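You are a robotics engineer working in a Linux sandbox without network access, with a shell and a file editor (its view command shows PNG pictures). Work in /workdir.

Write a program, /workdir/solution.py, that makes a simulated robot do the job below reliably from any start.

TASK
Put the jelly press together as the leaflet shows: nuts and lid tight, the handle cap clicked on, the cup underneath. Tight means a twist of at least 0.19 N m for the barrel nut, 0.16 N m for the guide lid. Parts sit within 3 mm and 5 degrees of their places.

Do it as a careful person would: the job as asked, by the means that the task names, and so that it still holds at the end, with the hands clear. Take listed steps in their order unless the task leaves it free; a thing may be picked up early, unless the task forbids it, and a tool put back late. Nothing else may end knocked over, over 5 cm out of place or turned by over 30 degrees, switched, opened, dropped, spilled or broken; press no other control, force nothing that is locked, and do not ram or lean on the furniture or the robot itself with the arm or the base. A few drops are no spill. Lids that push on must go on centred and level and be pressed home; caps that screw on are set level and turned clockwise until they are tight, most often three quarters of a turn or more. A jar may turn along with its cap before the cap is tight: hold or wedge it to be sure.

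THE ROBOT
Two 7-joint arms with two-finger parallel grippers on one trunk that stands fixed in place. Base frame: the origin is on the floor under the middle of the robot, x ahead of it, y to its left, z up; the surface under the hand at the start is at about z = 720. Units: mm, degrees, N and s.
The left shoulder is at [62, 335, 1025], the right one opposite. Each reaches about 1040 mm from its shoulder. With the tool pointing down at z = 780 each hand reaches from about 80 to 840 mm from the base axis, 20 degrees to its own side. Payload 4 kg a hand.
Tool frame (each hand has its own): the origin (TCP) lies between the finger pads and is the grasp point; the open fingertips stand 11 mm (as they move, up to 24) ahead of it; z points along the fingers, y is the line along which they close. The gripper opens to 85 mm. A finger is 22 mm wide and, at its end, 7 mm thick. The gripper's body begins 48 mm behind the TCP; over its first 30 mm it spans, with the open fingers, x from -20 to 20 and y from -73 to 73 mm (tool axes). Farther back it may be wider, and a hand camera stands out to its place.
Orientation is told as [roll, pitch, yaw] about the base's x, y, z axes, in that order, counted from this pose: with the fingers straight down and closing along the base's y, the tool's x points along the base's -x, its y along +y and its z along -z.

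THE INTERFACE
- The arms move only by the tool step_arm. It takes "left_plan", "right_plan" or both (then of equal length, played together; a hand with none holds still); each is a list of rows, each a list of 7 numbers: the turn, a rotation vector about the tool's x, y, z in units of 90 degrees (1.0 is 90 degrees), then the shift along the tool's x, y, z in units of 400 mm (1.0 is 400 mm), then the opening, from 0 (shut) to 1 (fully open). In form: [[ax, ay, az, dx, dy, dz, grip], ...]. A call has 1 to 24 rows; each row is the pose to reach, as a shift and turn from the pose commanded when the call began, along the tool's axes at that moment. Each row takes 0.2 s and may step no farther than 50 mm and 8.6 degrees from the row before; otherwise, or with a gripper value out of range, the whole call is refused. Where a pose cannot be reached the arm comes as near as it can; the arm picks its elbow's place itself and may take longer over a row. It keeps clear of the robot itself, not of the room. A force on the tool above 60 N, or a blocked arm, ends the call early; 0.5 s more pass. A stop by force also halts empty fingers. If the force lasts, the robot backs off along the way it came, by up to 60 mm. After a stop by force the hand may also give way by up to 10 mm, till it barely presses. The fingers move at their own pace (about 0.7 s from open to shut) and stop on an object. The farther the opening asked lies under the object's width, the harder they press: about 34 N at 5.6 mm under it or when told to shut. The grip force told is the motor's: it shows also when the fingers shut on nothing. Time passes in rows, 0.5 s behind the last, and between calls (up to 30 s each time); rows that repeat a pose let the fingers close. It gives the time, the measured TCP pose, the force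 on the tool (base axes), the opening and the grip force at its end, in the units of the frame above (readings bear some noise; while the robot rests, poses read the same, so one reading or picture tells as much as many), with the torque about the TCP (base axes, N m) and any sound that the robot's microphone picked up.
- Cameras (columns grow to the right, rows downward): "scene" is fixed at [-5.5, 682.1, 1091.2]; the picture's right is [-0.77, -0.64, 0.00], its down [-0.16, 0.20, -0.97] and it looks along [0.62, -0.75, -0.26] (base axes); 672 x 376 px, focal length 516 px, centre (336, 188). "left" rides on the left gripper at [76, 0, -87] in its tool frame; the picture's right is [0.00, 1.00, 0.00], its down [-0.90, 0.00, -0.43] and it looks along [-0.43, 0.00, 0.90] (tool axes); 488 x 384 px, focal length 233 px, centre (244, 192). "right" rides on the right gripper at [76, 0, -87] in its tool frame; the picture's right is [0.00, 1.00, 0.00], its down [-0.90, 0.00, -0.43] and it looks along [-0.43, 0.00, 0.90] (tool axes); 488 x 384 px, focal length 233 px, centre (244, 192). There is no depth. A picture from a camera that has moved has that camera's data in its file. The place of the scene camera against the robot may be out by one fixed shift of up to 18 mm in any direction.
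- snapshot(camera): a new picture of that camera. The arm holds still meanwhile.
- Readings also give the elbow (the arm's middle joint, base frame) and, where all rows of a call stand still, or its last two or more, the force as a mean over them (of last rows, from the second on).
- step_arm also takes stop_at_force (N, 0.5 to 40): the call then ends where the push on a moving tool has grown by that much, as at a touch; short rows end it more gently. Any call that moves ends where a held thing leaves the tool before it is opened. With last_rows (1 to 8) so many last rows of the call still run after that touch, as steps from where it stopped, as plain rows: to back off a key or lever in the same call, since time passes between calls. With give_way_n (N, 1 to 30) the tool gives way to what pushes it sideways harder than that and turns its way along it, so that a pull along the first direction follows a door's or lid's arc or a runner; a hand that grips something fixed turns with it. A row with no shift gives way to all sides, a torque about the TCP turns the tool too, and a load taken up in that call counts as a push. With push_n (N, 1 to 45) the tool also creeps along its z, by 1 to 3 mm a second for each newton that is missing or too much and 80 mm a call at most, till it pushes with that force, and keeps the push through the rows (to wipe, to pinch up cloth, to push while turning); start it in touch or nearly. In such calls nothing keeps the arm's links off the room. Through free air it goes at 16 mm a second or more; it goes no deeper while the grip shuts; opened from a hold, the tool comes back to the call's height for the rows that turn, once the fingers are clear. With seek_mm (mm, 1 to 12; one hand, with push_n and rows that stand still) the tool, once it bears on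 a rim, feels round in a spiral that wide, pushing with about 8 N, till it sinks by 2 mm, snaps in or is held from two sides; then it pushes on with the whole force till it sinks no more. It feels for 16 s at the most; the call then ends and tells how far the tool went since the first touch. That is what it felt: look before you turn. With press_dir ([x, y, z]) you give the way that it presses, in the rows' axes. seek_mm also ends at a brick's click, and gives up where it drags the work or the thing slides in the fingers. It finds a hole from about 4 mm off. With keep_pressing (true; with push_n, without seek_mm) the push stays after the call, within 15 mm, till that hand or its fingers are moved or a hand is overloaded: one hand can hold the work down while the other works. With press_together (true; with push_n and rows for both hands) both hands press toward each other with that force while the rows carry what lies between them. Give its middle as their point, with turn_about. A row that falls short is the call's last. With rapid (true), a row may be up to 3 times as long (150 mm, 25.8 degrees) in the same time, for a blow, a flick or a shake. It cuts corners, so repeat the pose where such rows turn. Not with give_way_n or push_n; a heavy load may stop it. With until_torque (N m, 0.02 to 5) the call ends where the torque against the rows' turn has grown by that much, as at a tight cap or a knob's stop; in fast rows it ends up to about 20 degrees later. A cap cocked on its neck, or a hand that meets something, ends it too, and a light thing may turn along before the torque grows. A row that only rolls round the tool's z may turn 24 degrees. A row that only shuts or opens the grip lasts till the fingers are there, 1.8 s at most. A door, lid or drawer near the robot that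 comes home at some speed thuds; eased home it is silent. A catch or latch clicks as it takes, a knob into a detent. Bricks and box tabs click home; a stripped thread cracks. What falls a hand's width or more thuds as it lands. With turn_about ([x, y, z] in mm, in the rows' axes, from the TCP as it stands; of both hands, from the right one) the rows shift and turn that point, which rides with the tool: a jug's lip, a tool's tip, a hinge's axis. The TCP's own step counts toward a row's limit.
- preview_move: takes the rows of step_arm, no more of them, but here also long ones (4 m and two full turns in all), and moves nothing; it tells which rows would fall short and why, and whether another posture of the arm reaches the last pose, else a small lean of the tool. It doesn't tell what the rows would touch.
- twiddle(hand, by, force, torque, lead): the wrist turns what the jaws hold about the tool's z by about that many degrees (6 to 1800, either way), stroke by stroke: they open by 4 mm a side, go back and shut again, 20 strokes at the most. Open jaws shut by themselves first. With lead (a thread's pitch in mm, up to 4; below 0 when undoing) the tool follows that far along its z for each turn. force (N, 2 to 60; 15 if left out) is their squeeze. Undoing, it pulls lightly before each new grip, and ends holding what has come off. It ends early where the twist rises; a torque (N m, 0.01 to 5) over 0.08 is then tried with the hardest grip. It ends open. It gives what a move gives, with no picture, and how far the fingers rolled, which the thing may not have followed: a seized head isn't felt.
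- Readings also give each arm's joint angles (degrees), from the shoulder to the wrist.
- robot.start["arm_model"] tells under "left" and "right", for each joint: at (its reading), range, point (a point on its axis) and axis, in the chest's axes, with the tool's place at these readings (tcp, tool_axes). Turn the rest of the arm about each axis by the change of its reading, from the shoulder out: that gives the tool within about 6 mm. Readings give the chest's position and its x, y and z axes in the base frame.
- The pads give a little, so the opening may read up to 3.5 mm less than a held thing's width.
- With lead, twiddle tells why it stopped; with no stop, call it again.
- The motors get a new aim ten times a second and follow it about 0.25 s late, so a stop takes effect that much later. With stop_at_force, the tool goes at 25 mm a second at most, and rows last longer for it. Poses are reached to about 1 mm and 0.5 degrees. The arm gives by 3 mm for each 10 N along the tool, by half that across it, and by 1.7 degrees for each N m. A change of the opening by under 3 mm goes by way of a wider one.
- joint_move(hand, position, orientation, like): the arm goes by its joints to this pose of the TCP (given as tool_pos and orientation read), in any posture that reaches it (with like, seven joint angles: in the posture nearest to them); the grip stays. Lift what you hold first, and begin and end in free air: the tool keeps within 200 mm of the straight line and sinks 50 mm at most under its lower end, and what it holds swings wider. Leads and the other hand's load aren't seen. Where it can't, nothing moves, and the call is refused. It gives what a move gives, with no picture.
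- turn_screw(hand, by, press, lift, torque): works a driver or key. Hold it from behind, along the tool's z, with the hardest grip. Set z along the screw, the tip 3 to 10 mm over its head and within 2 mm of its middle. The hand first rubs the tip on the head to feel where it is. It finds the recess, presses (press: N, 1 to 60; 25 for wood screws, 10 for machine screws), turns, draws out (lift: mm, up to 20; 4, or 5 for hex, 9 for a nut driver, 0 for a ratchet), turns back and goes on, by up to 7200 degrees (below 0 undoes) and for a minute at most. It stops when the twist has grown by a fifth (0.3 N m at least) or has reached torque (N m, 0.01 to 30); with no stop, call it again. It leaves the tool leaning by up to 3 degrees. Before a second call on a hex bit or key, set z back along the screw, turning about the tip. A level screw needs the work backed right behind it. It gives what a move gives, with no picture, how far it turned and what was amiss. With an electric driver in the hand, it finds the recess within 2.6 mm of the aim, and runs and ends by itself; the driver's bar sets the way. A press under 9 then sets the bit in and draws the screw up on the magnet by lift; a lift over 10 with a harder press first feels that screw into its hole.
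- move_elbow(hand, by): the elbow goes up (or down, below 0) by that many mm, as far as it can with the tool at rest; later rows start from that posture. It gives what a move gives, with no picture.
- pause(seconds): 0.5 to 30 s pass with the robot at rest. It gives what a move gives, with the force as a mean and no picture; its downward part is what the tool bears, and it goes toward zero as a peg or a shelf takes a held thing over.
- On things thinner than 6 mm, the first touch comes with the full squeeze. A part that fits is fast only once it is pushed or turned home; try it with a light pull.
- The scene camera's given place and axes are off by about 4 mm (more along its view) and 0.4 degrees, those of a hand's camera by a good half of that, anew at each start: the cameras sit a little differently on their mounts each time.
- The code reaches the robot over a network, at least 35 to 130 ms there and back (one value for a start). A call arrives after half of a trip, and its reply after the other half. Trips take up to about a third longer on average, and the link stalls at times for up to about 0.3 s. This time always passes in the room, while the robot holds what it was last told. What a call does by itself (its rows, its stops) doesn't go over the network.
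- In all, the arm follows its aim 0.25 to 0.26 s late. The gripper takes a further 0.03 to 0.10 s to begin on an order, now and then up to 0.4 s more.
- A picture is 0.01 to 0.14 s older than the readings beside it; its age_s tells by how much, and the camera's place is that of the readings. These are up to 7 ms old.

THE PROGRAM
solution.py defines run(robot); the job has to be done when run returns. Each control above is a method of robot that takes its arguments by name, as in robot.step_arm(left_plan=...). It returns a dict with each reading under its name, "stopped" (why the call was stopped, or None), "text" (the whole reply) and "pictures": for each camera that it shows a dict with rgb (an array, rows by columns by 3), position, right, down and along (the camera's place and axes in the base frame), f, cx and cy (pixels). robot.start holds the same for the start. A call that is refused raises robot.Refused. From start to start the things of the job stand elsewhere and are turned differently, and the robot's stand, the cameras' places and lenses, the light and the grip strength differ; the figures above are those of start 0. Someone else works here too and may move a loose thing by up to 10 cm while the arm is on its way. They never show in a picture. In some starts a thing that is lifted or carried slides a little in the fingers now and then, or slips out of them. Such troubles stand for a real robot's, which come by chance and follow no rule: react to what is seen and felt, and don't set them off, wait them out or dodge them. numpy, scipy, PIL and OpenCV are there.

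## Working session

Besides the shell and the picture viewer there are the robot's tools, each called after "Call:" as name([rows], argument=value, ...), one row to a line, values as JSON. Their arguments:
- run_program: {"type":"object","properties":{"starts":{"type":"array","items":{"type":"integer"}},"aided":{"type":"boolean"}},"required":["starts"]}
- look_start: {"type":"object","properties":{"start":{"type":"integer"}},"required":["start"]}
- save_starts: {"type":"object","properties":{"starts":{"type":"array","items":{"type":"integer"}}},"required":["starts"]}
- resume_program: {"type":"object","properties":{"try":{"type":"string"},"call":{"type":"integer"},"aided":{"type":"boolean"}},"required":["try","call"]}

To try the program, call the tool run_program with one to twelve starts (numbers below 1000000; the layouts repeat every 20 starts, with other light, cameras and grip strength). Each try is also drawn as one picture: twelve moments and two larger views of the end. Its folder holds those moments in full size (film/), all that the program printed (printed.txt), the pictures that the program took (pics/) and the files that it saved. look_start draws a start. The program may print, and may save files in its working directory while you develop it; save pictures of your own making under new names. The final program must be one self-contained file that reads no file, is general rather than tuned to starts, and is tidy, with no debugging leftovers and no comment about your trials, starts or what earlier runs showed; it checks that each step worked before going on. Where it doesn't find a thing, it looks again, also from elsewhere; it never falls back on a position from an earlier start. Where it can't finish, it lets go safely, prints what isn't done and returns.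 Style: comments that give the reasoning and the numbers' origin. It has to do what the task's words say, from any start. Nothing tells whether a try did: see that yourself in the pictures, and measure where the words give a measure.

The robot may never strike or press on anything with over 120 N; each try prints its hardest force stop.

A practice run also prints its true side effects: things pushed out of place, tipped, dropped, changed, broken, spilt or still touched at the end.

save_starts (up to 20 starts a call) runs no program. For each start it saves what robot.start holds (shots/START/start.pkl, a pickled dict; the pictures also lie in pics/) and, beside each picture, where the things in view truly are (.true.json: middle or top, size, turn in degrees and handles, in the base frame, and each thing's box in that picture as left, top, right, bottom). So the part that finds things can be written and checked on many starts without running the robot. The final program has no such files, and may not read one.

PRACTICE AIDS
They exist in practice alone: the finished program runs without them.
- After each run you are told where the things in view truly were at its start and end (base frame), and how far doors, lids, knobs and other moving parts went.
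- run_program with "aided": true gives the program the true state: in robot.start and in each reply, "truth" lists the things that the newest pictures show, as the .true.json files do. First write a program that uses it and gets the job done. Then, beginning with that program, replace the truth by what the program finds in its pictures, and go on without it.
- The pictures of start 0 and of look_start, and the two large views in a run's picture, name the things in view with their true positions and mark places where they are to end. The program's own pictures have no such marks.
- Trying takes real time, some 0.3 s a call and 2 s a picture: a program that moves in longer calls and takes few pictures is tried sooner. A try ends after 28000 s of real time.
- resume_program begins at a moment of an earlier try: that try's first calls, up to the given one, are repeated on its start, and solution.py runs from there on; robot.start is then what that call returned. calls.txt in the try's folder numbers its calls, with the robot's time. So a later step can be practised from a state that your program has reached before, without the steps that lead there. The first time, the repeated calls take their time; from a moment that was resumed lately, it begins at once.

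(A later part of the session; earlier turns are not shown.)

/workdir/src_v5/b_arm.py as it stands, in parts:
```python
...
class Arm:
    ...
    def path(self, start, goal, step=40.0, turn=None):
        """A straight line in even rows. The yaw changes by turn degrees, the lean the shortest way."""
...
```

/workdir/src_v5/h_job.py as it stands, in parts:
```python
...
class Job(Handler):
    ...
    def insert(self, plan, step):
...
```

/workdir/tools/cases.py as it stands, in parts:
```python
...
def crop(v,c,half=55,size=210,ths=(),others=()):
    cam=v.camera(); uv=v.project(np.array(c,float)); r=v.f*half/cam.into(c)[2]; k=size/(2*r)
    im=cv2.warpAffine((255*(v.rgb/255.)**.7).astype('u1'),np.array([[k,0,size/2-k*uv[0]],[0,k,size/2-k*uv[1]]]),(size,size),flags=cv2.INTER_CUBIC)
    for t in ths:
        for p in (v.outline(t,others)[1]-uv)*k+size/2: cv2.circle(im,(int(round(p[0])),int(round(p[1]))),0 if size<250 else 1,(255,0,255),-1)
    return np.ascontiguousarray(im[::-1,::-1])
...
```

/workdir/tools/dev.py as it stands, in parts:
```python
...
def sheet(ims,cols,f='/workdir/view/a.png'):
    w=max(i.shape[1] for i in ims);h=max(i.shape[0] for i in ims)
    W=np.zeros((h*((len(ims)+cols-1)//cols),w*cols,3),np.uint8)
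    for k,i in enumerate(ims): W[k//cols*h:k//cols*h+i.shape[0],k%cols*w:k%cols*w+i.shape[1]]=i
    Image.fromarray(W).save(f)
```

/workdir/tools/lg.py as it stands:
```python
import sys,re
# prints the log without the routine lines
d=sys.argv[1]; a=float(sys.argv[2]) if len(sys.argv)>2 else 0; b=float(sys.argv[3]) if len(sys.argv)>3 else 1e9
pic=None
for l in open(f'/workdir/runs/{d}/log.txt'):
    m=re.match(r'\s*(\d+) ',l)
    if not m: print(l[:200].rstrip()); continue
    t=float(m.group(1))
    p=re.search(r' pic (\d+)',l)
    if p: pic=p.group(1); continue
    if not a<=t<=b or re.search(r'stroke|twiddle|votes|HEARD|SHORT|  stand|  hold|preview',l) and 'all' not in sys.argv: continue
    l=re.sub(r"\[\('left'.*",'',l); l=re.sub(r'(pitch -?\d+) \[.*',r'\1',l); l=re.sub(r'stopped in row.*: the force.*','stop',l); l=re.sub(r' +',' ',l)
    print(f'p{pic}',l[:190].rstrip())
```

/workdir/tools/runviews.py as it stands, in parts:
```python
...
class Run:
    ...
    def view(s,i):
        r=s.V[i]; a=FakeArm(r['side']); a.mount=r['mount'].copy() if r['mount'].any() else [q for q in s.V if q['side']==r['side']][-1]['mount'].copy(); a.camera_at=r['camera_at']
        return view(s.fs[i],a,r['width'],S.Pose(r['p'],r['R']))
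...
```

Call:
run_program(starts=[100,101,102,103,104,105,106,107,108,109,110,111])

```text
start 100: the program ran to its end; ended at 1130 s after 624 calls; force stops 0; side effects: none; picture: runs/026_start100/film.png
truly, at the start (base frame, mm): press stand middle [500.0, 68.0, 779.0], turned -90.0 degrees; catch cup middle [319.0, -54.0, 741.0], turned -17.0 degrees; press barrel middle [525.0, 244.0, 750.0], turned -3.0 degrees; pierced basket middle [354.0, 228.0, 753.0], turned -80.0 degrees; plunger middle [614.0, 166.0, 784.0], turned 71.0 degrees; handle bar middle [345.0, 103.0, 727.0], turned -81.0 degrees; barrel nut middle [634.0, 40.0, 728.0], turned -12.0 degrees; barrel nut middle [287.0, 45.0, 728.0], turned -151.0 degrees; guide lid middle [565.0, -86.0, 736.0], turned 63.0 degrees; handle cap middle [605.0, 113.0, 728.0], turned 19.0 degrees; address label middle [618.0, 376.0, 795.0], turned -90.0 degrees; red tape gun middle [421.0, 373.0, 749.0], turned 2.0 degrees; label feeder middle [651.0, 376.0, 757.0], turned -90.0 degrees; leaflet middle [779.0, 74.0, 853.0], turned -89.0 degrees; brown carton right wall middle [447.0, 546.0, 724.0], turned to 2.0 degrees (shut 90.0, open 0.0)
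truly, at the end (base frame, mm): press stand middle [500.0, 68.0, 779.0], turned -90.0 degrees; catch cup middle [319.0, -54.0, 741.0], turned -17.0 degrees; press barrel middle [490.0, 69.0, 822.0], turned -90.0 degrees; plunger middle [490.0, 69.0, 862.0], turned 60.0 degrees; handle bar middle [491.0, 70.0, 910.0], turned -91.0 degrees; barrel nut middle [490.0, 133.0, 830.0], turned -34.0 degrees; barrel nut middle [490.0, 3.0, 830.0], turned -168.0 degrees; guide lid middle [490.0, 69.0, 858.0], turned 74.0 degrees; handle cap middle [641.0, 112.0, 728.0], turned 130.0 degrees; red tape gun middle [421.0, 373.0, 749.0], turned 2.0 degrees; address label middle [618.0, 376.0, 795.0], turned -90.0 degrees; brown carton right wall middle [447.0, 546.0, 724.0], turned to 2.0 degrees (shut 90.0, open 0.0); brown carton back wall middle [447.0, 576.0, 731.0], turned to 178.0 degrees (shut 90.0, open 0.0); brown carton right bottom flap middle [325.0, 546.0, 724.0], turned to -0.0 degrees (shut 90.0, open 0.0); brown carton back bottom flap middle [321.0, 576.0, 731.0], turned to 0.0 degrees (shut 90.0, open 0.0); brown carton right top flap middle [568.0, 546.0, 724.0], turned to -0.0 degrees (shut 90.0, open 0.0)
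truly, parts that move: brown carton right wall turns from 90 (shut) to 0 (open) degrees: 2 at the start, 2 to 2 on the way, 2 at the end; brown carton back wall turns from 90 (shut) to 0 (open) degrees: 178 at the start, 178 to 178 on the way, 178 at the end; brown carton right top flap turns from 90 (shut) to 0 (open) degrees: -0 at the start, -0 to -0 on the way, -0 at the end; brown carton right bottom flap turns from 90 (shut) to 0 (open) degrees: -0 at the start, -0 to -0 on the way, -0 at the end; brown carton back bottom flap turns from 90 (shut) to 0 (open) degrees: 0 at the start, 0 to 0 on the way, 0 at the end; brown carton back top flap turns from 90 (shut) to 0 (open) degrees: 0 at the start, 0 to 0 on the way, 0 at the end
carrying the cap: stopped in row 6 (left hand): the held thing left the tool; the commanded pose is now the measured one
the cap stays 11 mm above its seat
the cap stays 9 mm above its seat
the cap stays 9 mm above its seat
the cap stays 11 mm above its seat
the cap stays 10 mm above its seat
Not done: cap, cup, the last check

start 101: the program ran to its end; ended at 833 s after 493 calls; force stops 0; side effects: none; picture: runs/026_start101/film.png
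truly, at the start (base frame, mm): press stand middle [578.0, 13.0, 779.0], turned -135.0 degrees; catch cup middle [419.0, -51.0, 741.0], turned 130.0 degrees; press barrel middle [728.0, 92.0, 750.0], turned -57.0 degrees; pierced basket middle [543.0, 153.0, 753.0], turned -101.0 degrees; plunger middle [594.0, -163.0, 784.0], turned 75.0 degrees; handle bar middle [488.0, 215.0, 727.0], turned -145.0 degrees; barrel nut middle [602.0, 234.0, 728.0], turned -164.0 degrees; barrel nut middle [402.0, 87.0, 728.0], turned -84.0 degrees; guide lid middle [508.0, -150.0, 736.0], turned 42.0 degrees; handle cap middle [351.0, 44.0, 728.0], turned 104.0 degrees; leaflet middle [775.0, -170.0, 853.0], turned -135.0 degrees; red tape gun middle [739.0, 284.0, 749.0], turned -43.0 degrees
truly, at the end (base frame, mm): press stand middle [578.0, 13.0, 779.0], turned -135.0 degrees; catch cup middle [553.0, 38.0, 755.0], turned -135.0 degrees; press barrel middle [572.0, 19.0, 822.0], turned -135.0 degrees; plunger middle [572.0, 19.0, 862.0], turned 101.0 degrees; handle bar middle [571.0, 19.0, 910.0], turned -135.0 degrees; barrel nut middle [617.0, 66.0, 830.0], turned 151.0 degrees; barrel nut middle [525.0, -26.0, 830.0], turned -106.0 degrees; guide lid middle [572.0, 19.0, 858.0], turned 48.0 degrees; handle cap middle [572.0, 19.0, 926.0], turned 109.0 degrees
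truly, parts that move: brown carton back top flap turns from 90 (shut) to 0 (open) degrees: 0 at the start, 0 to 0 on the way, 0 at the end; brown carton back wall turns from 90 (shut) to 0 (open) degrees: 178 at the start, 178 to 178 on the way, 178 at the end; brown carton right bottom flap turns from 90 (shut) to 0 (open) degrees: -0 at the start, -0 to -0 on the way, -0 at the end; brown carton back bottom flap turns from 90 (shut) to 0 (open) degrees: 0 at the start, 0 to 0 on the way, 0 at the end; brown carton right wall turns from 90 (shut) to 0 (open) degrees: 2 at the start, 2 to 2 on the way, 2 at the end
The press is put together.

start 102: the program ran to its end; ended at 785 s after 457 calls; force stops 0; side effects: none; picture: runs/026_start102/film.png
truly, at the start (base frame, mm): press stand middle [498.0, 74.0, 779.0], turned -89.0 degrees; catch cup middle [339.0, -88.0, 741.0], turned 26.0 degrees; press barrel middle [541.0, 232.0, 750.0], turned -21.0 degrees; pierced basket middle [318.0, 258.0, 753.0], turned 74.0 degrees; plunger middle [453.0, -137.0, 784.0], turned 152.0 degrees; handle bar middle [302.0, 128.0, 727.0], turned -11.0 degrees; barrel nut middle [477.0, -62.0, 728.0], turned 126.0 degrees; barrel nut middle [328.0, 59.0, 728.0], turned -113.0 degrees; guide lid middle [576.0, -78.0, 736.0], turned -104.0 degrees; handle cap middle [607.0, 113.0, 728.0], turned 149.0 degrees; address label middle [618.0, 376.0, 795.0], turned -90.0 degrees; leaflet middle [747.0, 74.0, 853.0], turned -91.0 degrees; red tape gun middle [422.0, 373.0, 749.0], turned 2.0 degrees; label feeder middle [651.0, 376.0, 757.0], turned -90.0 degrees
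truly, at the end (base frame, mm): press stand middle [498.0, 75.0, 779.0], turned -90.0 degrees; catch cup middle [462.0, 74.0, 755.0], turned -89.0 degrees; press barrel middle [488.0, 75.0, 822.0], turned -90.0 degrees; plunger middle [488.0, 74.0, 862.0], turned 176.0 degrees; handle bar middle [488.0, 75.0, 910.0], turned -90.0 degrees; barrel nut middle [488.0, 9.0, 830.0], turned 101.0 degrees; barrel nut middle [487.0, 139.0, 830.0], turned -111.0 degrees; guide lid middle [488.0, 75.0, 858.0], turned -105.0 degrees; handle cap middle [488.0, 74.0, 925.0], turned 141.0 degrees; red tape gun middle [422.0, 373.0, 749.0], turned 2.0 degrees; address label middle [618.0, 376.0, 795.0], turned -90.0 degrees; brown carton right wall middle [447.0, 546.0, 724.0], turned to 2.0 degrees (shut 90.0, open 0.0); brown carton back wall middle [447.0, 576.0, 731.0], turned to 178.0 degrees (shut 90.0, open 0.0); brown carton right bottom flap middle [326.0, 546.0, 724.0], turned to -0.0 degrees (shut 90.0, open 0.0); brown carton back bottom flap middle [322.0, 576.0, 731.0], turned to 0.0 degrees (shut 90.0, open 0.0); brown carton back top flap middle [572.0, 576.0, 731.0], turned to 0.0 degrees (shut 90.0, open 0.0)
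truly, parts that move: brown carton right wall turns from 90 (shut) to 0 (open) degrees: 2 at the start, 2 to 2 on the way, 2 at the end; brown carton back wall turns from 90 (shut) to 0 (open) degrees: 178 at the start, 178 to 178 on the way, 178 at the end; brown carton right top flap turns from 90 (shut) to 0 (open) degrees: -0 at the start, -0 to -0 on the way, -0 at the end; brown carton right bottom flap turns from 90 (shut) to 0 (open) degrees: -0 at the start, -0 to -0 on the way, -0 at the end; brown carton back bottom flap turns from 90 (shut) to 0 (open) degrees: 0 at the start, 0 to 0 on the way, 0 at the end; brown carton back top flap turns from 90 (shut) to 0 (open) degrees: 0 at the start, 0 to 0 on the way, 0 at the end
The press is put together.

start 103: the program ran to its end; ended at 841 s after 504 calls; force stops 0; side effects: none; picture: runs/026_start103/film.png
truly, at the start (base frame, mm): press stand middle [568.0, 15.0, 779.0], turned 94.0 degrees; catch cup middle [411.0, -147.0, 741.0], turned 78.0 degrees; press barrel middle [547.0, 200.0, 750.0], turned -5.0 degrees; pierced basket middle [366.0, 208.0, 753.0], turned -120.0 degrees; plunger middle [531.0, -146.0, 784.0], turned -110.0 degrees; handle bar middle [372.0, 44.0, 727.0], turned -88.0 degrees; barrel nut middle [420.0, -13.0, 728.0], turned -126.0 degrees; barrel nut middle [445.0, 119.0, 728.0], turned -100.0 degrees; guide lid middle [698.0, -171.0, 736.0], turned -80.0 degrees; handle cap middle [362.0, -54.0, 728.0], turned -137.0 degrees; red tape gun middle [471.0, 323.0, 749.0], turned 2.0 degrees; address label middle [668.0, 326.0, 795.0], turned -90.0 degrees; label feeder middle [701.0, 326.0, 757.0], turned -90.0 degrees; leaflet middle [856.0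, 36.0, 853.0], turned -91.0 degrees; brown carton right wall middle [497.0, 496.0, 724.0], turned to 2.0 degrees (shut 90.0, open 0.0); brown carton right top flap middle [618.0, 496.0, 724.0], turned to -0.0 degrees (shut 90.0, open 0.0)
truly, at the end (base frame, mm): press stand middle [568.0, 15.0, 779.0], turned 94.0 degrees; catch cup middle [604.0, 18.0, 755.0], turned 94.0 degrees; press barrel middle [577.0, 17.0, 822.0], turned -86.0 degrees; plunger middle [577.0, 17.0, 862.0], turned -92.0 degrees; handle bar middle [578.0, 16.0, 910.0], turned -86.0 degrees; barrel nut middle [582.0, -49.0, 830.0], turned -138.0 degrees; barrel nut middle [573.0, 81.0, 830.0], turned -132.0 degrees; guide lid middle [577.0, 17.0, 858.0], turned -62.0 degrees; handle cap middle [577.0, 17.0, 925.0], turned -142.0 degrees; red tape gun middle [471.0, 323.0, 749.0], turned 2.0 degrees; address label middle [668.0, 326.0, 795.0], turned -90.0 degrees; brown carton back top flap middle [622.0, 526.0, 731.0], turned to 0.0 degrees (shut 90.0, open 0.0); label feeder middle [701.0, 326.0, 757.0], turned -90.0 degrees
truly, parts that move: brown carton right wall turns from 90 (shut) to 0 (open) degrees: 2 at the start, 2 to 2 on the way, 2 at the end; brown carton right top flap turns from 90 (shut) to 0 (open) degrees: -0 at the start, -0 to -0 on the way, -0 at the end; brown carton back wall turns from 90 (shut) to 0 (open) degrees: 178 at the start, 178 to 178 on the way, 178 at the end; brown carton right bottom flap turns from 90 (shut) to 0 (open) degrees: -0 at the start, -0 to -0 on the way, -0 at the end; brown carton back bottom flap turns from 90 (shut) to 0 (open) degrees: 0 at the start, 0 to 0 on the way, 0 at the end; brown carton back top flap turns from 90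 (shut) to 0 (open) degrees: 0 at the start, 0 to 0 on the way, 0 at the end
The press is put together.

start 104: the program ran to its end; ended at 822 s after 504 calls; force stops 0; side effects: none; picture: runs/026_start104/film.png
truly, at the start (base frame, mm): press stand middle [450.0, 18.0, 779.0], turned -90.0 degrees; catch cup middle [282.0, -120.0, 741.0], turned 91.0 degrees; press barrel middle [489.0, 183.0, 750.0], turned 177.0 degrees; pierced basket middle [278.0, 202.0, 753.0], turned 161.0 degrees; plunger middle [449.0, -110.0, 784.0], turned -29.0 degrees; handle bar middle [289.0, 99.0, 727.0], turned -53.0 degrees; barrel nut middle [257.0, 14.0, 728.0], turned 165.0 degrees; barrel nut middle [302.0, 18.0, 728.0], turned -75.0 degrees; guide lid middle [579.0, -114.0, 736.0], turned 0.0 degrees; handle cap middle [205.0, 31.0, 728.0], turned 53.0 degrees; address label middle [568.0, 326.0, 795.0], turned -90.0 degrees; label feeder middle [601.0, 326.0, 757.0], turned -90.0 degrees; red tape gun middle [372.0, 323.0, 749.0], turned 2.0 degrees; leaflet middle [733.0, 27.0, 853.0], turned -89.0 degrees; brown carton right top flap middle [518.0, 496.0, 724.0], turned to -0.0 degrees (shut 90.0, open 0.0); brown carton right wall middle [397.0, 496.0, 724.0], turned to 2.0 degrees (shut 90.0, open 0.0)
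truly, at the end (base frame, mm): press stand middle [450.0, 18.0, 779.0], turned -90.0 degrees; catch cup middle [414.0, 18.0, 755.0], turned -90.0 degrees; press barrel middle [439.0, 18.0, 822.0], turned 90.0 degrees; pierced basket middle [439.0, 17.0, 828.0], turned 134.0 degrees; plunger middle [440.0, 18.0, 862.0], turned -7.0 degrees; handle bar middle [439.0, 18.0, 910.0], turned -90.0 degrees; barrel nut middle [440.0, -47.0, 830.0], turned 150.0 degrees; barrel nut middle [440.0, 83.0, 830.0], turned -94.0 degrees; guide lid middle [439.0, 18.0, 858.0], turned 32.0 degrees; handle cap middle [440.0, 17.0, 926.0], turned 24.0 degrees; address label middle [568.0, 326.0, 795.0], turned -90.0 degrees; brown carton back wall middle [397.0, 526.0, 731.0], turned to 178.0 degrees (shut 90.0, open 0.0); brown carton back top flap middle [522.0, 526.0, 731.0], turned to 0.0 degrees (shut 90.0, open 0.0); red tape gun middle [372.0, 323.0, 749.0], turned 2.0 degrees; label feeder middle [601.0, 326.0, 757.0], turned -90.0 degrees; brown carton left wall middle [397.0, 696.0, 728.0], turned to 2.0 degrees (shut 90.0, open 0.0)
truly, parts that move: brown carton right top flap turns from 90 (shut) to 0 (open) degrees: -0 at the start, -0 to -0 on the way, -0 at the end; brown carton right wall turns from 90 (shut) to 0 (open) degrees: 2 at the start, 2 to 2 on the way, 2 at the end; brown carton back top flap turns from 90 (shut) to 0 (open) degrees: 0 at the start, 0 to 0 on the way, 0 at the end; brown carton back wall turns from 90 (shut) to 0 (open) degrees: 178 at the start, 178 to 178 on the way, 178 at the end; brown carton back bottom flap turns from 90 (shut) to 0 (open) degrees: 0 at the start, 0 to 0 on the way, 0 at the end; brown carton right bottom flap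 turns from 90 (shut) to 0 (open) degrees: -0 at the start, -0 to -0 on the way, -0 at the end; brown carton left wall turns from 90 (shut) to 0 (open) degrees: 2 at the start, 2 to 2 on the way, 2 at the end
The press is put together.

start 105: the program ran to its end; ended at 827 s after 466 calls; force stops 0; side effects: none; picture: runs/026_start105/film.png
truly, at the start (base frame, mm): press stand middle [544.0, 57.0, 779.0], turned 179.0 degrees; catch cup middle [314.0, -35.0, 741.0], turned -4.0 degrees; press barrel middle [575.0, 223.0, 750.0], turned -27.0 degrees; pierced basket middle [378.0, 113.0, 753.0], turned 146.0 degrees; plunger middle [404.0, -54.0, 784.0], turned 56.0 degrees; handle bar middle [284.0, 91.0, 727.0], turned -94.0 degrees; barrel nut middle [355.0, 202.0, 728.0], turned 45.0 degrees; barrel nut middle [437.0, -120.0, 728.0], turned -57.0 degrees; guide lid middle [588.0, -83.0, 736.0], turned 35.0 degrees; handle cap middle [308.0, 229.0, 728.0], turned -38.0 degrees; address label middle [618.0, 376.0, 795.0], turned -90.0 degrees; red tape gun middle [422.0, 373.0, 749.0], turned 2.0 degrees; leaflet middle [777.0, 77.0, 853.0], turned -93.0 degrees; label feeder middle [651.0, 376.0, 757.0], turned -90.0 degrees
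truly, at the end (base frame, mm): press stand middle [544.0, 57.0, 779.0], turned 179.0 degrees; catch cup middle [545.0, 93.0, 755.0], turned 178.0 degrees; press barrel middle [545.0, 67.0, 822.0], turned -1.0 degrees; plunger middle [545.0, 67.0, 862.0], turned 81.0 degrees; handle bar middle [545.0, 67.0, 910.0], turned -1.0 degrees; barrel nut middle [480.0, 68.0, 830.0], turned 14.0 degrees; barrel nut middle [610.0, 65.0, 830.0], turned -60.0 degrees; guide lid middle [545.0, 67.0, 858.0], turned 54.0 degrees; handle cap middle [545.0, 67.0, 925.0], turned -60.0 degrees; red tape gun middle [422.0, 373.0, 749.0], turned 2.0 degrees; address label middle [618.0, 376.0, 795.0], turned -90.0 degrees; brown carton back wall middle [447.0, 576.0, 731.0], turned to 178.0 degrees (shut 90.0, open 0.0); brown carton back top flap middle [572.0, 576.0, 731.0], turned to 0.0 degrees (shut 90.0, open 0.0); label feeder middle [651.0, 376.0, 757.0], turned -90.0 degrees; brown carton left wall middle [447.0, 746.0, 728.0], turned to 2.0 degrees (shut 90.0, open 0.0)
truly, parts that move: brown carton right wall turns from 90 (shut) to 0 (open) degrees: 2 at the start, 2 to 2 on the way, 2 at the end; brown carton back wall turns from 90 (shut) to 0 (open) degrees: 178 at the start, 178 to 178 on the way, 178 at the end; brown carton right top flap turns from 90 (shut) to 0 (open) degrees: -0 at the start, -0 to -0 on the way, -0 at the end; brown carton right bottom flap turns from 90 (shut) to 0 (open) degrees: -0 at the start, -0 to -0 on the way, -0 at the end; brown carton back bottom flap turns from 90 (shut) to 0 (open) degrees: 0 at the start, 0 to 0 on the way, 0 at the end; brown carton back top flap turns from 90 (shut) to 0 (open) degrees: 0 at the start, 0 to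 0 on the way, 0 at the end; brown carton left wall turns from 90 (shut) to 0 (open) degrees: 2 at the start, 2 to 2 on the way, 2 at the end
The press is put together.

start 106: the program ran to its end; ended at 912 s after 526 calls; force stops 0; side effects: none; picture: runs/026_start106/film.png
truly, at the start (base frame, mm): press stand middle [539.0, 11.0, 779.0], turned -97.0 degrees; catch cup middle [360.0, -147.0, 741.0], turned -94.0 degrees; press barrel middle [548.0, 176.0, 750.0], turned -19.0 degrees; pierced basket middle [345.0, 26.0, 753.0], turned -166.0 degrees; plunger middle [473.0, -158.0, 784.0], turned -12.0 degrees; handle bar middle [351.0, 193.0, 727.0], turned -125.0 degrees; barrel nut middle [387.0, 98.0, 728.0], turned -39.0 degrees; barrel nut middle [314.0, 94.0, 728.0], turned 88.0 degrees; guide lid middle [554.0, -142.0, 736.0], turned -65.0 degrees; handle cap middle [269.0, 167.0, 728.0], turned -164.0 degrees; address label middle [618.0, 326.0, 795.0], turned -90.0 degrees; red tape gun middle [421.0, 323.0, 749.0], turned 2.0 degrees; label feeder middle [651.0, 326.0, 757.0], turned -90.0 degrees; leaflet middle [761.0, 32.0, 853.0], turned -89.0 degrees; brown carton right top flap middle [568.0, 496.0, 724.0], turned to -0.0 degrees (shut 90.0, open 0.0); brown carton right wall middle [447.0, 496.0, 724.0], turned to 2.0 degrees (shut 90.0, open 0.0)
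truly, at the end (base frame, mm): press stand middle [539.0, 11.0, 779.0], turned -97.0 degrees; catch cup middle [503.0, 14.0, 755.0], turned -97.0 degrees; press barrel middle [530.0, 13.0, 822.0], turned -97.0 degrees; plunger middle [530.0, 13.0, 862.0], turned 12.0 degrees; handle bar middle [529.0, 13.0, 910.0], turned -96.0 degrees; barrel nut middle [537.0, 77.0, 830.0], turned -62.0 degrees; barrel nut middle [521.0, -52.0, 830.0], turned 65.0 degrees; guide lid middle [530.0, 13.0, 858.0], turned -41.0 degrees; handle cap middle [530.0, 13.0, 925.0], turned 162.0 degrees; red tape gun middle [421.0, 323.0, 749.0], turned 2.0 degrees; address label middle [618.0, 326.0, 795.0], turned -90.0 degrees; brown carton back top flap middle [572.0, 526.0, 731.0], turned to 0.0 degrees (shut 90.0, open 0.0); label feeder middle [651.0, 326.0, 757.0], turned -90.0 degrees
truly, parts that move: brown carton right top flap turns from 90 (shut) to 0 (open) degrees: -0 at the start, -0 to -0 on the way, -0 at the end; brown carton right wall turns from 90 (shut) to 0 (open) degrees: 2 at the start, 2 to 2 on the way, 2 at the end; brown carton back wall turns from 90 (shut) to 0 (open) degrees: 178 at the start, 178 to 178 on the way, 178 at the end; brown carton back bottom flap turns from 90 (shut) to 0 (open) degrees: 0 at the start, 0 to 0 on the way, 0 at the end; brown carton right bottom flap turns from 90 (shut) to 0 (open) degrees: -0 at the start, -0 to -0 on the way, -0 at the end; brown carton back top flap turns from 90 (shut) to 0 (open) degrees: 0 at the start, 0 to 0 on the way, 0 at the end
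the barrel is no longer where it was
The press is put together.

start 107: the program ran to its end; ended at 810 s after 477 calls; force stops 0; side effects: none; picture: runs/026_start107/film.png
truly, at the start (base frame, mm): press stand middle [500.0, 18.0, 779.0], turned -90.0 degrees; catch cup middle [330.0, -124.0, 741.0], turned 126.0 degrees; press barrel middle [534.0, 182.0, 750.0], turned 154.0 degrees; pierced basket middle [334.0, 170.0, 753.0], turned -30.0 degrees; plunger middle [494.0, -154.0, 784.0], turned 76.0 degrees; handle bar middle [351.0, -7.0, 727.0], turned 25.0 degrees; barrel nut middle [360.0, 79.0, 728.0], turned -25.0 degrees; barrel nut middle [419.0, 185.0, 728.0], turned 60.0 degrees; guide lid middle [576.0, -155.0, 736.0], turned 85.0 degrees; handle cap middle [420.0, -172.0, 728.0], turned -33.0 degrees; address label middle [618.0, 326.0, 795.0], turned -90.0 degrees; red tape gun middle [421.0, 323.0, 749.0], turned 2.0 degrees; label feeder middle [651.0, 326.0, 757.0], turned -90.0 degrees; brown carton right wall middle [447.0, 496.0, 724.0], turned to 2.0 degrees (shut 90.0, open 0.0); leaflet middle [738.0, 31.0, 853.0], turned -93.0 degrees; brown carton back wall middle [447.0, 526.0, 731.0], turned to 178.0 degrees (shut 90.0, open 0.0)
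truly, at the end (base frame, mm): press stand middle [500.0, 18.0, 779.0], turned -90.0 degrees; catch cup middle [464.0, 18.0, 755.0], turned -90.0 degrees; press barrel middle [490.0, 17.0, 822.0], turned 90.0 degrees; plunger middle [490.0, 18.0, 862.0], turned 131.0 degrees; handle bar middle [490.0, 17.0, 910.0], turned 90.0 degrees; barrel nut middle [490.0, -47.0, 830.0], turned -63.0 degrees; barrel nut middle [490.0, 83.0, 830.0], turned 24.0 degrees; guide lid middle [490.0, 17.0, 858.0], turned 116.0 degrees; handle cap middle [490.0, 18.0, 925.0], turned -22.0 degrees; brown carton back wall middle [447.0, 526.0, 731.0], turned to 178.0 degrees (shut 90.0, open 0.0); red tape gun middle [421.0, 323.0, 749.0], turned 2.0 degrees; address label middle [618.0, 326.0, 795.0], turned -90.0 degrees; brown carton back bottom flap middle [321.0, 526.0, 731.0], turned to 0.0 degrees (shut 90.0, open 0.0); brown carton right bottom flap middle [325.0, 496.0, 724.0], turned to -0.0 degrees (shut 90.0, open 0.0); brown carton back top flap middle [572.0, 526.0, 731.0], turned to 0.0 degrees (shut 90.0, open 0.0); brown carton right top flap middle [568.0, 496.0, 724.0], turned to -0.0 degrees (shut 90.0, open 0.0)
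truly, parts that move: brown carton right wall turns from 90 (shut) to 0 (open) degrees: 2 at the start, 2 to 2 on the way, 2 at the end; brown carton back wall turns from 90 (shut) to 0 (open) degrees: 178 at the start, 178 to 178 on the way, 178 at the end; brown carton right top flap turns from 90 (shut) to 0 (open) degrees: -0 at the start, -0 to -0 on the way, -0 at the end; brown carton back bottom flap turns from 90 (shut) to 0 (open) degrees: 0 at the start, 0 to 0 on the way, 0 at the end; brown carton right bottom flap turns from 90 (shut) to 0 (open) degrees: -0 at the start, -0 to -0 on the way, -0 at the end; brown carton back top flap turns from 90 (shut) to 0 (open) degrees: 0 at the start, 0 to 0 on the way, 0 at the end
The press is put together.

start 108: the program ran to its end; ended at 877 s after 482 calls; force stops 0; side effects: none; picture: runs/026_start108/film.png
truly, at the start (base frame, mm): press stand middle [450.0, 68.0, 779.0], turned -90.0 degrees; catch cup middle [296.0, -53.0, 741.0], turned 153.0 degrees; press barrel middle [514.0, 214.0, 750.0], turned 6.0 degrees; pierced basket middle [353.0, 238.0, 753.0], turned -129.0 degrees; plunger middle [384.0, -107.0, 784.0], turned -11.0 degrees; handle bar middle [218.0, -26.0, 727.0], turned -92.0 degrees; barrel nut middle [259.0, 152.0, 728.0], turned -61.0 degrees; barrel nut middle [566.0, -38.0, 728.0], turned 127.0 degrees; guide lid middle [489.0, -87.0, 736.0], turned -162.0 degrees; handle cap middle [329.0, 81.0, 728.0], turned 101.0 degrees; address label middle [568.0, 376.0, 795.0], turned -90.0 degrees; red tape gun middle [371.0, 373.0, 749.0], turned 2.0 degrees; label feeder middle [601.0, 376.0, 757.0], turned -90.0 degrees; leaflet middle [719.0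, 82.0, 853.0], turned -92.0 degrees
truly, at the end (base frame, mm): press stand middle [450.0, 68.0, 779.0], turned -90.0 degrees; catch cup middle [413.0, 68.0, 755.0], turned -90.0 degrees; press barrel middle [440.0, 69.0, 822.0], turned -90.0 degrees; pierced basket middle [440.0, 69.0, 828.0], turned -158.0 degrees; plunger middle [440.0, 69.0, 862.0], turned 2.0 degrees; handle bar middle [440.0, 68.0, 910.0], turned -90.0 degrees; barrel nut middle [440.0, 133.0, 830.0], turned -97.0 degrees; barrel nut middle [440.0, 3.0, 830.0], turned 108.0 degrees; guide lid middle [440.0, 69.0, 858.0], turned -165.0 degrees; handle cap middle [440.0, 69.0, 925.0], turned 92.0 degrees; address label middle [568.0, 376.0, 795.0], turned -90.0 degrees; red tape gun middle [371.0, 373.0, 749.0], turned 2.0 degrees; brown carton back wall middle [397.0, 576.0, 731.0], turned to 178.0 degrees (shut 90.0, open 0.0); label feeder middle [601.0, 376.0, 757.0], turned -90.0 degrees
truly, parts that move: brown carton right top flap turns from 90 (shut) to 0 (open) degrees: -0 at the start, -0 to -0 on the way, -0 at the end; brown carton right wall turns from 90 (shut) to 0 (open) degrees: 2 at the start, 2 to 2 on the way, 2 at the end; brown carton back top flap turns from 90 (shut) to 0 (open) degrees: 0 at the start, 0 to 0 on the way, 0 at the end; brown carton back wall turns from 90 (shut) to 0 (open) degrees: 178 at the start, 178 to 178 on the way, 178 at the end; brown carton right bottom flap turns from 90 (shut) to 0 (open) degrees: -0 at the start, -0 to -0 on the way, -0 at the end
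The press is put together.

start 109: the program ran to its end; ended at 886 s after 508 calls; force stops 0; side effects: none; picture: runs/026_start109/film.png
truly, at the start (base frame, mm): press stand middle [504.0, 134.0, 779.0], turned -79.0 degrees; catch cup middle [334.0, -18.0, 741.0], turned -128.0 degrees; press barrel middle [474.0, 289.0, 750.0], turned 0.0 degrees; pierced basket middle [316.0, 317.0, 753.0], turned -85.0 degrees; plunger middle [436.0, -23.0, 784.0], turned 164.0 degrees; handle bar middle [361.0, 106.0, 727.0], turned -76.0 degrees; barrel nut middle [630.0, 102.0, 728.0], turned 0.0 degrees; barrel nut middle [320.0, 241.0, 728.0], turned 155.0 degrees; guide lid middle [573.0, -34.0, 736.0], turned -69.0 degrees; handle cap middle [361.0, 189.0, 728.0], turned 127.0 degrees; address label middle [618.0, 426.0, 795.0], turned -90.0 degrees; red tape gun middle [422.0, 423.0, 749.0], turned 2.0 degrees; label feeder middle [651.0, 426.0, 757.0], turned -90.0 degrees; brown carton right wall middle [447.0, 596.0, 724.0], turned to 2.0 degrees (shut 90.0, open 0.0); brown carton right top flap middle [568.0, 596.0, 724.0], turned to -0.0 degrees (shut 90.0, open 0.0); brown carton back wall middle [447.0, 626.0, 731.0], turned to 178.0 degrees (shut 90.0, open 0.0)
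truly, at the end (base frame, mm): press stand middle [504.0, 135.0, 779.0], turned -79.0 degrees; catch cup middle [469.0, 127.0, 755.0], turned -79.0 degrees; press barrel middle [494.0, 133.0, 822.0], turned -80.0 degrees; plunger middle [494.0, 132.0, 862.0], turned -173.0 degrees; handle bar middle [493.0, 132.0, 910.0], turned -79.0 degrees; barrel nut middle [506.0, 69.0, 830.0], turned -25.0 degrees; barrel nut middle [482.0, 197.0, 830.0], turned 132.0 degrees; guide lid middle [494.0, 133.0, 858.0], turned -63.0 degrees; handle cap middle [494.0, 132.0, 925.0], turned 125.0 degrees; red tape gun middle [422.0, 423.0, 749.0], turned 2.0 degrees; address label middle [618.0, 426.0, 795.0], turned -90.0 degrees; brown carton right wall middle [447.0, 596.0, 724.0], turned to 2.0 degrees (shut 90.0, open 0.0); brown carton back wall middle [447.0, 626.0, 731.0], turned to 178.0 degrees (shut 90.0, open 0.0); label feeder middle [651.0, 426.0, 757.0], turned -90.0 degrees; brown carton right bottom flap middle [326.0, 596.0, 724.0], turned to -0.0 degrees (shut 90.0, open 0.0); brown carton back bottom flap middle [322.0, 626.0, 731.0], turned to 0.0 degrees (shut 90.0, open 0.0)
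truly, parts that move: brown carton right wall turns from 90 (shut) to 0 (open) degrees: 2 at the start, 2 to 2 on the way, 2 at the end; brown carton right top flap turns from 90 (shut) to 0 (open) degrees: -0 at the start, -0 to -0 on the way, -0 at the end; brown carton back wall turns from 90 (shut) to 0 (open) degrees: 178 at the start, 178 to 178 on the way, 178 at the end; brown carton right bottom flap turns from 90 (shut) to 0 (open) degrees: -0 at the start, -0 to -0 on the way, -0 at the end; brown carton back bottom flap turns from 90 (shut) to 0 (open) degrees: 0 at the start, 0 to 0 on the way, 0 at the end
carrying the basket: stopped in row 9 (left hand): the held thing left the tool; the commanded pose is now the measured one
The press is put together.

start 110: the program ran to its end; ended at 1229 s after 667 calls; force stops 0; side effects: none; picture: runs/026_start110/film.png
truly, at the start (base frame, mm): press stand middle [561.0, -25.0, 779.0], turned -93.0 degrees; catch cup middle [358.0, -179.0, 741.0], turned 154.0 degrees; press barrel middle [548.0, 135.0, 750.0], turned 5.0 degrees; pierced basket middle [407.0, 88.0, 753.0], turned -110.0 degrees; plunger middle [450.0, -219.0, 784.0], turned -37.0 degrees; handle bar middle [343.0, -52.0, 727.0], turned -87.0 degrees; barrel nut middle [656.0, -197.0, 728.0], turned -21.0 degrees; barrel nut middle [562.0, -148.0, 728.0], turned -3.0 degrees; guide lid middle [554.0, -210.0, 736.0], turned 170.0 degrees; handle cap middle [398.0, 161.0, 728.0], turned 134.0 degrees; red tape gun middle [471.0, 273.0, 749.0], turned 2.0 degrees; address label middle [668.0, 276.0, 795.0], turned -90.0 degrees; label feeder middle [701.0, 276.0, 757.0], turned -90.0 degrees; leaflet middle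 [817.0, -22.0, 853.0], turned -90.0 degrees
truly, at the end (base frame, mm): press stand middle [561.0, -25.0, 779.0], turned -93.0 degrees; catch cup middle [525.0, -23.0, 755.0], turned -93.0 degrees; press barrel middle [550.0, -24.0, 822.0], turned -93.0 degrees; plunger middle [550.0, -24.0, 862.0], turned -35.0 degrees; handle bar middle [551.0, -25.0, 910.0], turned -93.0 degrees; barrel nut middle [547.0, -90.0, 830.0], turned -42.0 degrees; barrel nut middle [554.0, 40.0, 830.0], turned -8.0 degrees; guide lid middle [550.0, -24.0, 858.0], turned -162.0 degrees; handle cap middle [551.0, -24.0, 926.0], turned 120.0 degrees; brown carton back wall middle [497.0, 476.0, 731.0], turned to 178.0 degrees (shut 90.0, open 0.0); brown carton back bottom flap middle [371.0, 476.0, 731.0], turned to 0.0 degrees (shut 90.0, open 0.0); red tape gun middle [471.0, 273.0, 749.0], turned 2.0 degrees; brown carton left wall middle [497.0, 646.0, 728.0], turned to 2.0 degrees (shut 90.0, open 0.0); brown carton back top flap middle [622.0, 476.0, 731.0], turned to 0.0 degrees (shut 90.0, open 0.0); address label middle [668.0, 276.0, 795.0], turned -90.0 degrees; brown carton left top flap middle [618.0, 646.0, 728.0], turned to 0.0 degrees (shut 90.0, open 0.0)
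truly, parts that move: brown carton right bottom flap turns from 90 (shut) to 0 (open) degrees: -0 at the start, -0 to -0 on the way, -0 at the end; brown carton right wall turns from 90 (shut) to 0 (open) degrees: 2 at the start, 2 to 2 on the way, 2 at the end; brown carton back top flap turns from 90 (shut) to 0 (open) degrees: 0 at the start, 0 to 0 on the way, 0 at the end; brown carton back wall turns from 90 (shut) to 0 (open) degrees: 178 at the start, 178 to 178 on the way, 178 at the end; brown carton back bottom flap turns from 90 (shut) to 0 (open) degrees: 0 at the start, 0 to 0 on the way, 0 at the end; brown carton front bottom flap turns from 90 (shut) to 0 (open) degrees: 0 at the start, 0 to 0 on the way, 0 at the end; brown carton left wall turns from 90 (shut) to 0 (open) degrees: 2 at the start, 2 to 2 on the way, 2 at the end; brown carton right top flap turns from 90 (shut) to 0 (open) degrees: -0 at the start, -0 to -0 on the way, -0 at the end
the nut is not tight on its seat after 6.1 turns
carrying the bar: stopped in row 2 (right hand): the held thing left the tool; the commanded pose is now the measured one
carrying the cup: stopped in row 16 (right hand): the held thing left the tool; the commanded pose is now the measured one
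The press is put together.

start 111: the program ran to its end; ended at 848 s after 477 calls; force stops 0; side effects: none; picture: runs/026_start111/film.png
truly, at the start (base frame, mm): press stand middle [584.0, 99.0, 779.0], turned -90.0 degrees; catch cup middle [436.0, -40.0, 741.0], turned 33.0 degrees; press barrel middle [588.0, -42.0, 750.0], turned -6.0 degrees; pierced basket middle [454.0, 175.0, 753.0], turned 178.0 degrees; plunger middle [733.0, -15.0, 784.0], turned 27.0 degrees; handle bar middle [558.0, 267.0, 727.0], turned 9.0 degrees; barrel nut middle [397.0, 139.0, 728.0], turned -67.0 degrees; barrel nut middle [644.0, 304.0, 728.0], turned 174.0 degrees; guide lid middle [668.0, 234.0, 736.0], turned -96.0 degrees; handle cap middle [477.0, 238.0, 728.0], turned -141.0 degrees; red tape gun middle [522.0, 423.0, 749.0], turned 2.0 degrees; address label middle [718.0, 426.0, 795.0], turned -90.0 degrees; label feeder middle [751.0, 426.0, 757.0], turned -90.0 degrees
truly, at the end (base frame, mm): press stand middle [584.0, 98.0, 779.0], turned -90.0 degrees; catch cup middle [547.0, 99.0, 755.0], turned -90.0 degrees; press barrel middle [574.0, 99.0, 822.0], turned -91.0 degrees; plunger middle [574.0, 99.0, 862.0], turned 78.0 degrees; handle bar middle [575.0, 99.0, 910.0], turned -90.0 degrees; barrel nut middle [574.0, 33.0, 830.0], turned -115.0 degrees; barrel nut middle [574.0, 163.0, 830.0], turned 126.0 degrees; guide lid middle [574.0, 99.0, 858.0], turned -107.0 degrees; handle cap middle [574.0, 99.0, 925.0], turned -152.0 degrees; red tape gun middle [522.0, 423.0, 749.0], turned 2.0 degrees; brown carton back wall middle [547.0, 626.0, 731.0], turned to 178.0 degrees (shut 90.0, open 0.0); address label middle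 [718.0, 426.0, 795.0], turned -90.0 degrees; brown carton back top flap middle [672.0, 626.0, 731.0], turned to 0.0 degrees (shut 90.0, open 0.0)
truly, parts that move: brown carton right bottom flap turns from 90 (shut) to 0 (open) degrees: -0 at the start, -0 to -0 on the way, -0 at the end; brown carton right wall turns from 90 (shut) to 0 (open) degrees: 2 at the start, 2 to 2 on the way, 2 at the end; brown carton back bottom flap turns from 90 (shut) to 0 (open) degrees: 0 at the start, 0 to 0 on the way, 0 at the end; brown carton back wall turns from 90 (shut) to 0 (open) degrees: 178 at the start, 178 to 178 on the way, 178 at the end; brown carton right top flap turns from 90 (shut) to 0 (open) degrees: -0 at the start, -0 to -0 on the way, -0 at the end; brown carton back top flap turns from 90 (shut) to 0 (open) degrees: 0 at the start, 0 to 0 on the way, 0 at the end
The press is put together.
```

```bash
cd /workdir; python3 tools/lg.py 026_start100 700 1200 all | cut -c1-200 | grep -v " pic \|preview\|SHORT" | head -60; echo; python3 tools/lg.py 026_start110 100 520 all | cut -c1-220 | grep -v " pic \|preview\|SHORT" | head -70
```

```text
p49  701 sees cap 0.58 [-0.2 0. 0. ]
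p50  706 sees cap 0.52 [ 0.3 -0.4 0. ]
p50  707 grip 18.9 30.9 [ 0.2 0. 27.5]
p51  712 hold 0.41 0.41 shift [ 0.1 0. -0. ] turn [-0. -0.6 0. ] true slid
p51  712 stand 0.7 0.2 was
p51  715 lowered cap short 11.3 xy [ 0. -0.2] [0.4 0.3 1.3] stop
p51  718 press 7 {'give_way_n': 1} [-1. 0.3 7.6] None {'stopped': None, 'time': 717.7}
p51  718 pushed 10.9
p51  734 press 7 {'seek_mm': 4} [0.6 0.1 6.3] None {'stopped': None, 'time': 734.5, 'the left tool went since the first touch': [0.0, 1.0, 0.1]}
p51  734 pushed 11.0
p51  737 press 7 {'give_way_n': 1} [-0.9 0.1 7.1] None {'stopped': None, 'time': 737.0}
p51  737 pushed 10.9
p51  737 TROUBLE the cap stays 11 mm above its seat
p51  750 lowered cap short 0.4 xy [ 0.5 -0. ] [-1. -1.7 3.4]
p54  767 cap left at [638. 112. 723.] yaw -46 to -75 pitch 0
p55  771 sees cap 0.61 [1. 0.4 0. ]
p56  777 sees cap 0.5 [ 0.3 -0.9 0. ]
p56  778 grip 18.5 31.0 [-0.9 0. 27.8]
p57  782 hold 0.25 0.45 shift [ 0.2 0. -1.3] turn [-0. -1.7 -0. ] true slid
p57  782 stand 0.65 0.5 was
p57  786 lowered cap short 9.9 xy [ 0.4 -0.4] [-0.5 0. 0.9] stop
p57  788 press 7 {'give_way_n': 1} [0.9 0.4 5.9] None {'stopped': None, 'time': 788.5}
p57  788 pushed 9.5
p57  805 press 7 {'seek_mm': 4} [-0.3 -1.7 6.9] None {'stopped': None, 'time': 805.3, 'the left tool went since the first touch': [0.1, 0.9, 0.0]}
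p57  805 pushed 9.4
p57  808 press 7 {'give_way_n': 1} [ 0.6 -0.6 7.5] None {'stopped': None, 'time': 807.9}
p57  808 pushed 9.4
p57  808 TROUBLE the cap stays 9 mm above its seat
p57  820 lowered cap short -0.9 xy [0. 0.2] [0.7 0. 1.6]
p61  858 stand [0.49, 0.27, 0.28, 0.24] [489.64258636 69.33155733 720. ] -90.16826490730375
p69  907 stand 0.63 [array([ 3.23, -1.24, -2.16, -0.03, -0.36, -0.05]), array([-2.11, 0.35, -3.63, -0.2 , -0.1 , -0.08])]
p69  907 cap left at [639. 111. 723.] yaw -135 to -145 pitch -2
p70  912 sees cap 0.6 [-0.5 0.7 0. ]
p71  919 sees cap 0.52 [ 0.3 -0.6 0. ]
p71  920 grip 18.3 30.9 [-0.5 0. 27.3]
p72  925 hold 0.16 0.47 shift [0.2 0. 2.9] turn [-0. -1.3 0. ] true slid
p72  925 stand 0.68 0.5 was
p72  932 lowered cap short 9.0 xy [ 0.8 -1.1] [0.4 0. 0.6] stop
p72  934 press 7 {'give_way_n': 1} [-0.5 -1.3 7.1] None {'stopped': None, 'time': 934.2}
p72  934 pushed 8.6
p72  951 press 7 {'seek_mm': 4} [ 0.5 -0.5 6.5] None {'stopped': None, 'time': 951.0, 'the left tool went since the first touch': [-0.2, 0.8, 0.0]}
p72  951 pushed 8.7
p72  954 press 7 {'give_way_n': 1} [-0.5 -0.4 6.8] None {'stopped': None, 'time': 953.6}
p72  954 pushed 8.6
p72  954 TROUBLE the cap stays 9 mm above its seat
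p72  965 lowered cap short -1.6 xy [ 0.1 -0.4] [-0.5 0.2 0.8]
p75  986 cap left at [639. 111. 723.] yaw 30 to 20 pitch 12
p76  996 sees cap 0.67 [-0.1 0.8 0. ]
p77  1003 sees cap 0.6 [0.1 0. 0. ]
p77  1004 grip 19.8 30.7 [-1.1 0. 29.4]
p78  1008 hold 0.46 0.46 shift [0. 0. 0.7] turn [-0. -0.1 -0. ] true slid
p78  1008 stand 0.65 0.4 was
p78  1012 lowered cap short 10.9 xy [ 0.4 -0.1] [-0.6 1. 1.2] stop
p78  1015 press 7 {'give_way_n': 1} [-0.4 0. 5.4] None {'stopped': None, 'time': 1014.7}
p78  1015 pushed 10.6
p78  1032 press 7 {'seek_mm': 4} [-0.6 -1. 8.2] None {'stopped': None, 'time': 1031.5, 'the left tool went since the first touch': [0.5, 0.6, 0.0]}
p78  1032 pushed 10.6
p78  1034 press 7 {'give_way_n': 1} [-0.7 -0.8 7.9] None {'stopped': None, 'time': 1034.0}
p78  1034 pushed 10.5
p78  1034 TROUBLE the cap stays 11 mm above its seat

p12  107 sees barrel 0.53 [-0. -1.1 0. ]
p13  114 sees barrel 0.62 [ 0.3 -0. 0. ]
p13  115 grip 49.5 22.7 [-0.1 0. 57.7]
p14  120 hold 0.55 0.53 shift [ 0.2 -0. -0.3] turn [-0. -0.4 -0.4] true slid
p14  120 stand 0.67 0.8 was
p14  127 lowered barrel short -0.1 xy [-0.2 0.7] [-1.5 0.9 1.7]
p15  131 seated barrel 0.64 like 0.54 [-0.2 -0.4 72.1] -0.3
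p15  139 nut right at [ 562. -147. 720.] yaw 105 to 132 pitch -10
p16  146 sees nut 0.66 [-0.1 0.2 0. ]
p17  155 sees nut 0.47 [-0.2 -0.1 0. ]
p17  157 grip 23.6 23.4 [ 1.4 0. 28.7]
p18  162 hold 0.45 0.45 shift [ 0.3 -0. -0.5] turn [ 0. -2.3 -0. ] true slid
p18  162 stand 0.67 0.6 was
p18  167 lowered nut short 1.0 xy [-0.1 -0. ] [1.6 0.1 0. ] stop
p19  171 seated nut 0.56 like 0.95 [-65. -0. 107.7] -0.0
p19  190 stroke 292 -115 120 0.81 24.0 [-0.7 -1. 1.6] [60.0, -350.0]
p19  203 stroke 276 -101 120 1.58 23.9 [ 0.9 -1.8 0.2] [60.0, -340.0]
p19  216 stroke 279 -104 118 2.36 24.7 [ 0.1 -2.3 0.9] [60.0, -340.0]
p19  228 stroke 278 -102 120 3.13 24.7 [ 2.6 -2.1 -0.1] [60.0, -340.0]
p19  243 stroke 279 -104 117 3.9 24.2 [-0.9 -3.4 -0.2] [60.0, -340.0]
p19  259 stroke 279 -104 118 4.68 24.3 [1.5 1.8 0.8] [60.0, -350.0]
p19  271 stroke 278 -103 119 5.45 24.5 [ 1.5 -3.6 -0.1] [60.0, -340.0]
p19  284 stroke 278 -103 65 6.04 23.9 [ 0.9 -0.6 0.6] stopped in row 10 (right hand): the torque grew by the amount asked; t [120.0, -280.0]
p19  298 twiddle None 60.0 None
p19  307 stroke 291 -116 -114 6.05 24.0 [-0.9 -0.3 -0.4] stopped in row 1 (right hand): the torque grew by the amount asked; th [340.0, -60.0]
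p19  323 twiddle None 60.0 None
p19  327 stroke 241 -66 -65 6.05 24.5 [0.1 0. 0.3] stopped in row 1 (right hand): the torque grew by the amount asked; th [280.0, -120.0]
p19  342 twiddle None 60.0 None
p19  353 stroke 300 -135 -135 6.05 24.9 [-1.5 -0.3 -0.4] stopped in row 1 (right hand): the torque grew by the amount asked; th [360.0, -40.0]
p19  360 twiddle None 60.0 None
p19  365 stroke 261 -86 -83 6.06 23.6 [ 0.4 0.3 -0.4] stopped in row 2 (right hand): the torque grew by the amount asked; th [300.0, -100.0]
p19  380 twiddle None 60.0 None
p19  390 stroke 300 -137 -136 6.06 24.5 [ 0.3 -0.6 0.5] stopped in row 1 (right hand): the torque grew by the amount asked; th [360.0, -40.0]
p19  397 twiddle None 60.0 None
p19  402 stroke 263 -88 -82 6.09 24.2 [-0.7 0.6 -0.5] stopped in row 2 (right hand): the torque grew by the amount asked; th [300.0, -100.0]
p19  409 twiddle None 60.0 None
p19  418 stroke 300 -138 -136 6.09 24.1 [-0.4 -1.6 0.4] stopped in row 1 (right hand): the torque grew by the amount asked; th [360.0, -40.0]
p19  425 twiddle None 60.0 None
p19  426 TROUBLE the nut is not tight on its seat after 6.1 turns
p19  435 stroke 263 -87 -82 6.12 24.1 [-0.3 0.4 -0.2] stopped in row 2 (right hand): the torque grew by the amount asked; th [300.0, -100.0]
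p19  450 twiddle None 60.0 None
p19  454 stroke 240 -65 -62 6.13 24.8 [ 1.1 -0.7 -0.2] stopped in row 2 (right hand): the torque grew by the amount asked; th [270.0, -130.0]
p19  468 twiddle the twist at the wrist rose to the torque asked for 48.0 None
p19  469 nut right at [ 657. -197. 720.] yaw 120 to 127 pitch 0
p20  475 sees nut 0.67 [-0. -0.5 0. ]
p21  482 sees nut 0.45 [-0.4 0.5 0. ]
p21  483 grip 23.9 22.9 [-0.9 0. 26.9]
p22  487 hold 0.35 0.39 shift [ 0.2 -0. -0.3] turn [ 0. -1.6 0. ] true slid
p22  487 stand 0.76 0.4 was
p22  492 lowered nut short 0.6 xy [-0.1 0.3] [-0.2 -0.3 0. ] stop
p23  496 seated nut 0.46 like 0.96 [ 65. 0. 107.7] -0.0
p23  515 stroke 289 -113 98 0.8 24.9 [ 0.2 -1. 0.7] [80.0, -350.0]
```

```bash
cd /workdir && python3 tools/lg.py 026_start100 590 700 all | cut -c1-250 | grep -v " pic \|preview\|SHORT" | head -30; export OMP_NUM_THREADS=1 OPENBLAS_NUM_THREADS=1 && cat > /tmp/v.py <<'E'
import sys; sys.path.insert(0,'/workdir/tools')
from cases import *
ims=[]
r=Run('026_start100')
for j in [42,43,44,45,46,47,48,49]: ims.append(crop(r.view(j),(640,112,728),half=25,size=170))
for j in [5,6,7,8,9,10,39,40]: ims.append(crop(r.view(j),(605,113,728),half=25,size=170))
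sheet(ims,8)
E
timeout 500 python3 /tmp/v.py; grep -h " grip " runs/0*/log.txt | awk '{print int($4)}' | sort -n | uniq -c | head -30; tail -3 runs/026_start110/calls.txt
```

```text
p35  598 stroke 250 -75 16 1.95 56.8 [0.9 1.5 0.8] stopped in row 8 (left hand): the torque grew by the amount asked; the [190.0, -260.0]
p35  610 twiddle the twist at the wrist rose to the torque asked for 10.0 None
p35  611 bar left at [345. 104. 720.] yaw 99 to 90 pitch 0
p36  615 sees bar 0.71 [-0.2 -0.4 0. ]
p37  620 sees bar 0.73 [ 0.2 -0.2 0. ]
p37  622 grip 18.1 31.2 [-0. 0. 27.8]
p38  626 hold 0.53 0.54 shift [0. 0. 0.4] turn [ 0. -0.2 -0. ] true slid
p38  626 stand 0.78 0.4 was
p38  632 lowered bar short -0.1 xy [0.5 0.3] [-0.2 -0.7 4.1]
p39  636 seated bar 0.71 like 0.98 [ -0.1 0.6 183.1] -0.3
p39  636 cap left at [605. 113. 720.] yaw 15 to 5 pitch 20
p40  640 sees cap 0.51 [-0.3 -0.1 0. ]
p41  648 sees cap 0.36 [ 0.5 -0. 0. ]
p41  650 grip 20.1 30.7 [-2.9 -0. 30.1]
p41  652 TROUBLE carrying the cap: stopped in row 6 (left hand): the held thing left the tool; the commanded pose is now the measured one
p44  666 seated cap 0.13 like 0.02 [ -0. 0. 199.] -0.0
p44  666 found cap 0.77 [638. 112. 720.] axis [0. 0. 1.] next [(0.67, [-0.0, -0.0, -1.0])]
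p48  691 found cap 0.64 [638. 112. 723.] axis [0.03 0.02 1. ] next [(0.63, [-0.0, -0.0, -1.0])]
p48  691 cap left at [638. 112. 723.] yaw 133 to 125 pitch 0
    105 20
     41 21
     55 22
     61 23
     38 24
     18 25
     45 26
     12 27
     15 28
     26 29
     33 30
     36 31
     12 32
     68 33
     23 34
     24 35
     44 36
     15 37
     42 38
     59 39
      8 40
      6 41
     94 42
     27 43
      1 44
665 1218.6 s snapshot
666 1223.5 s step_arm
667 1228.8 s step_arm
```

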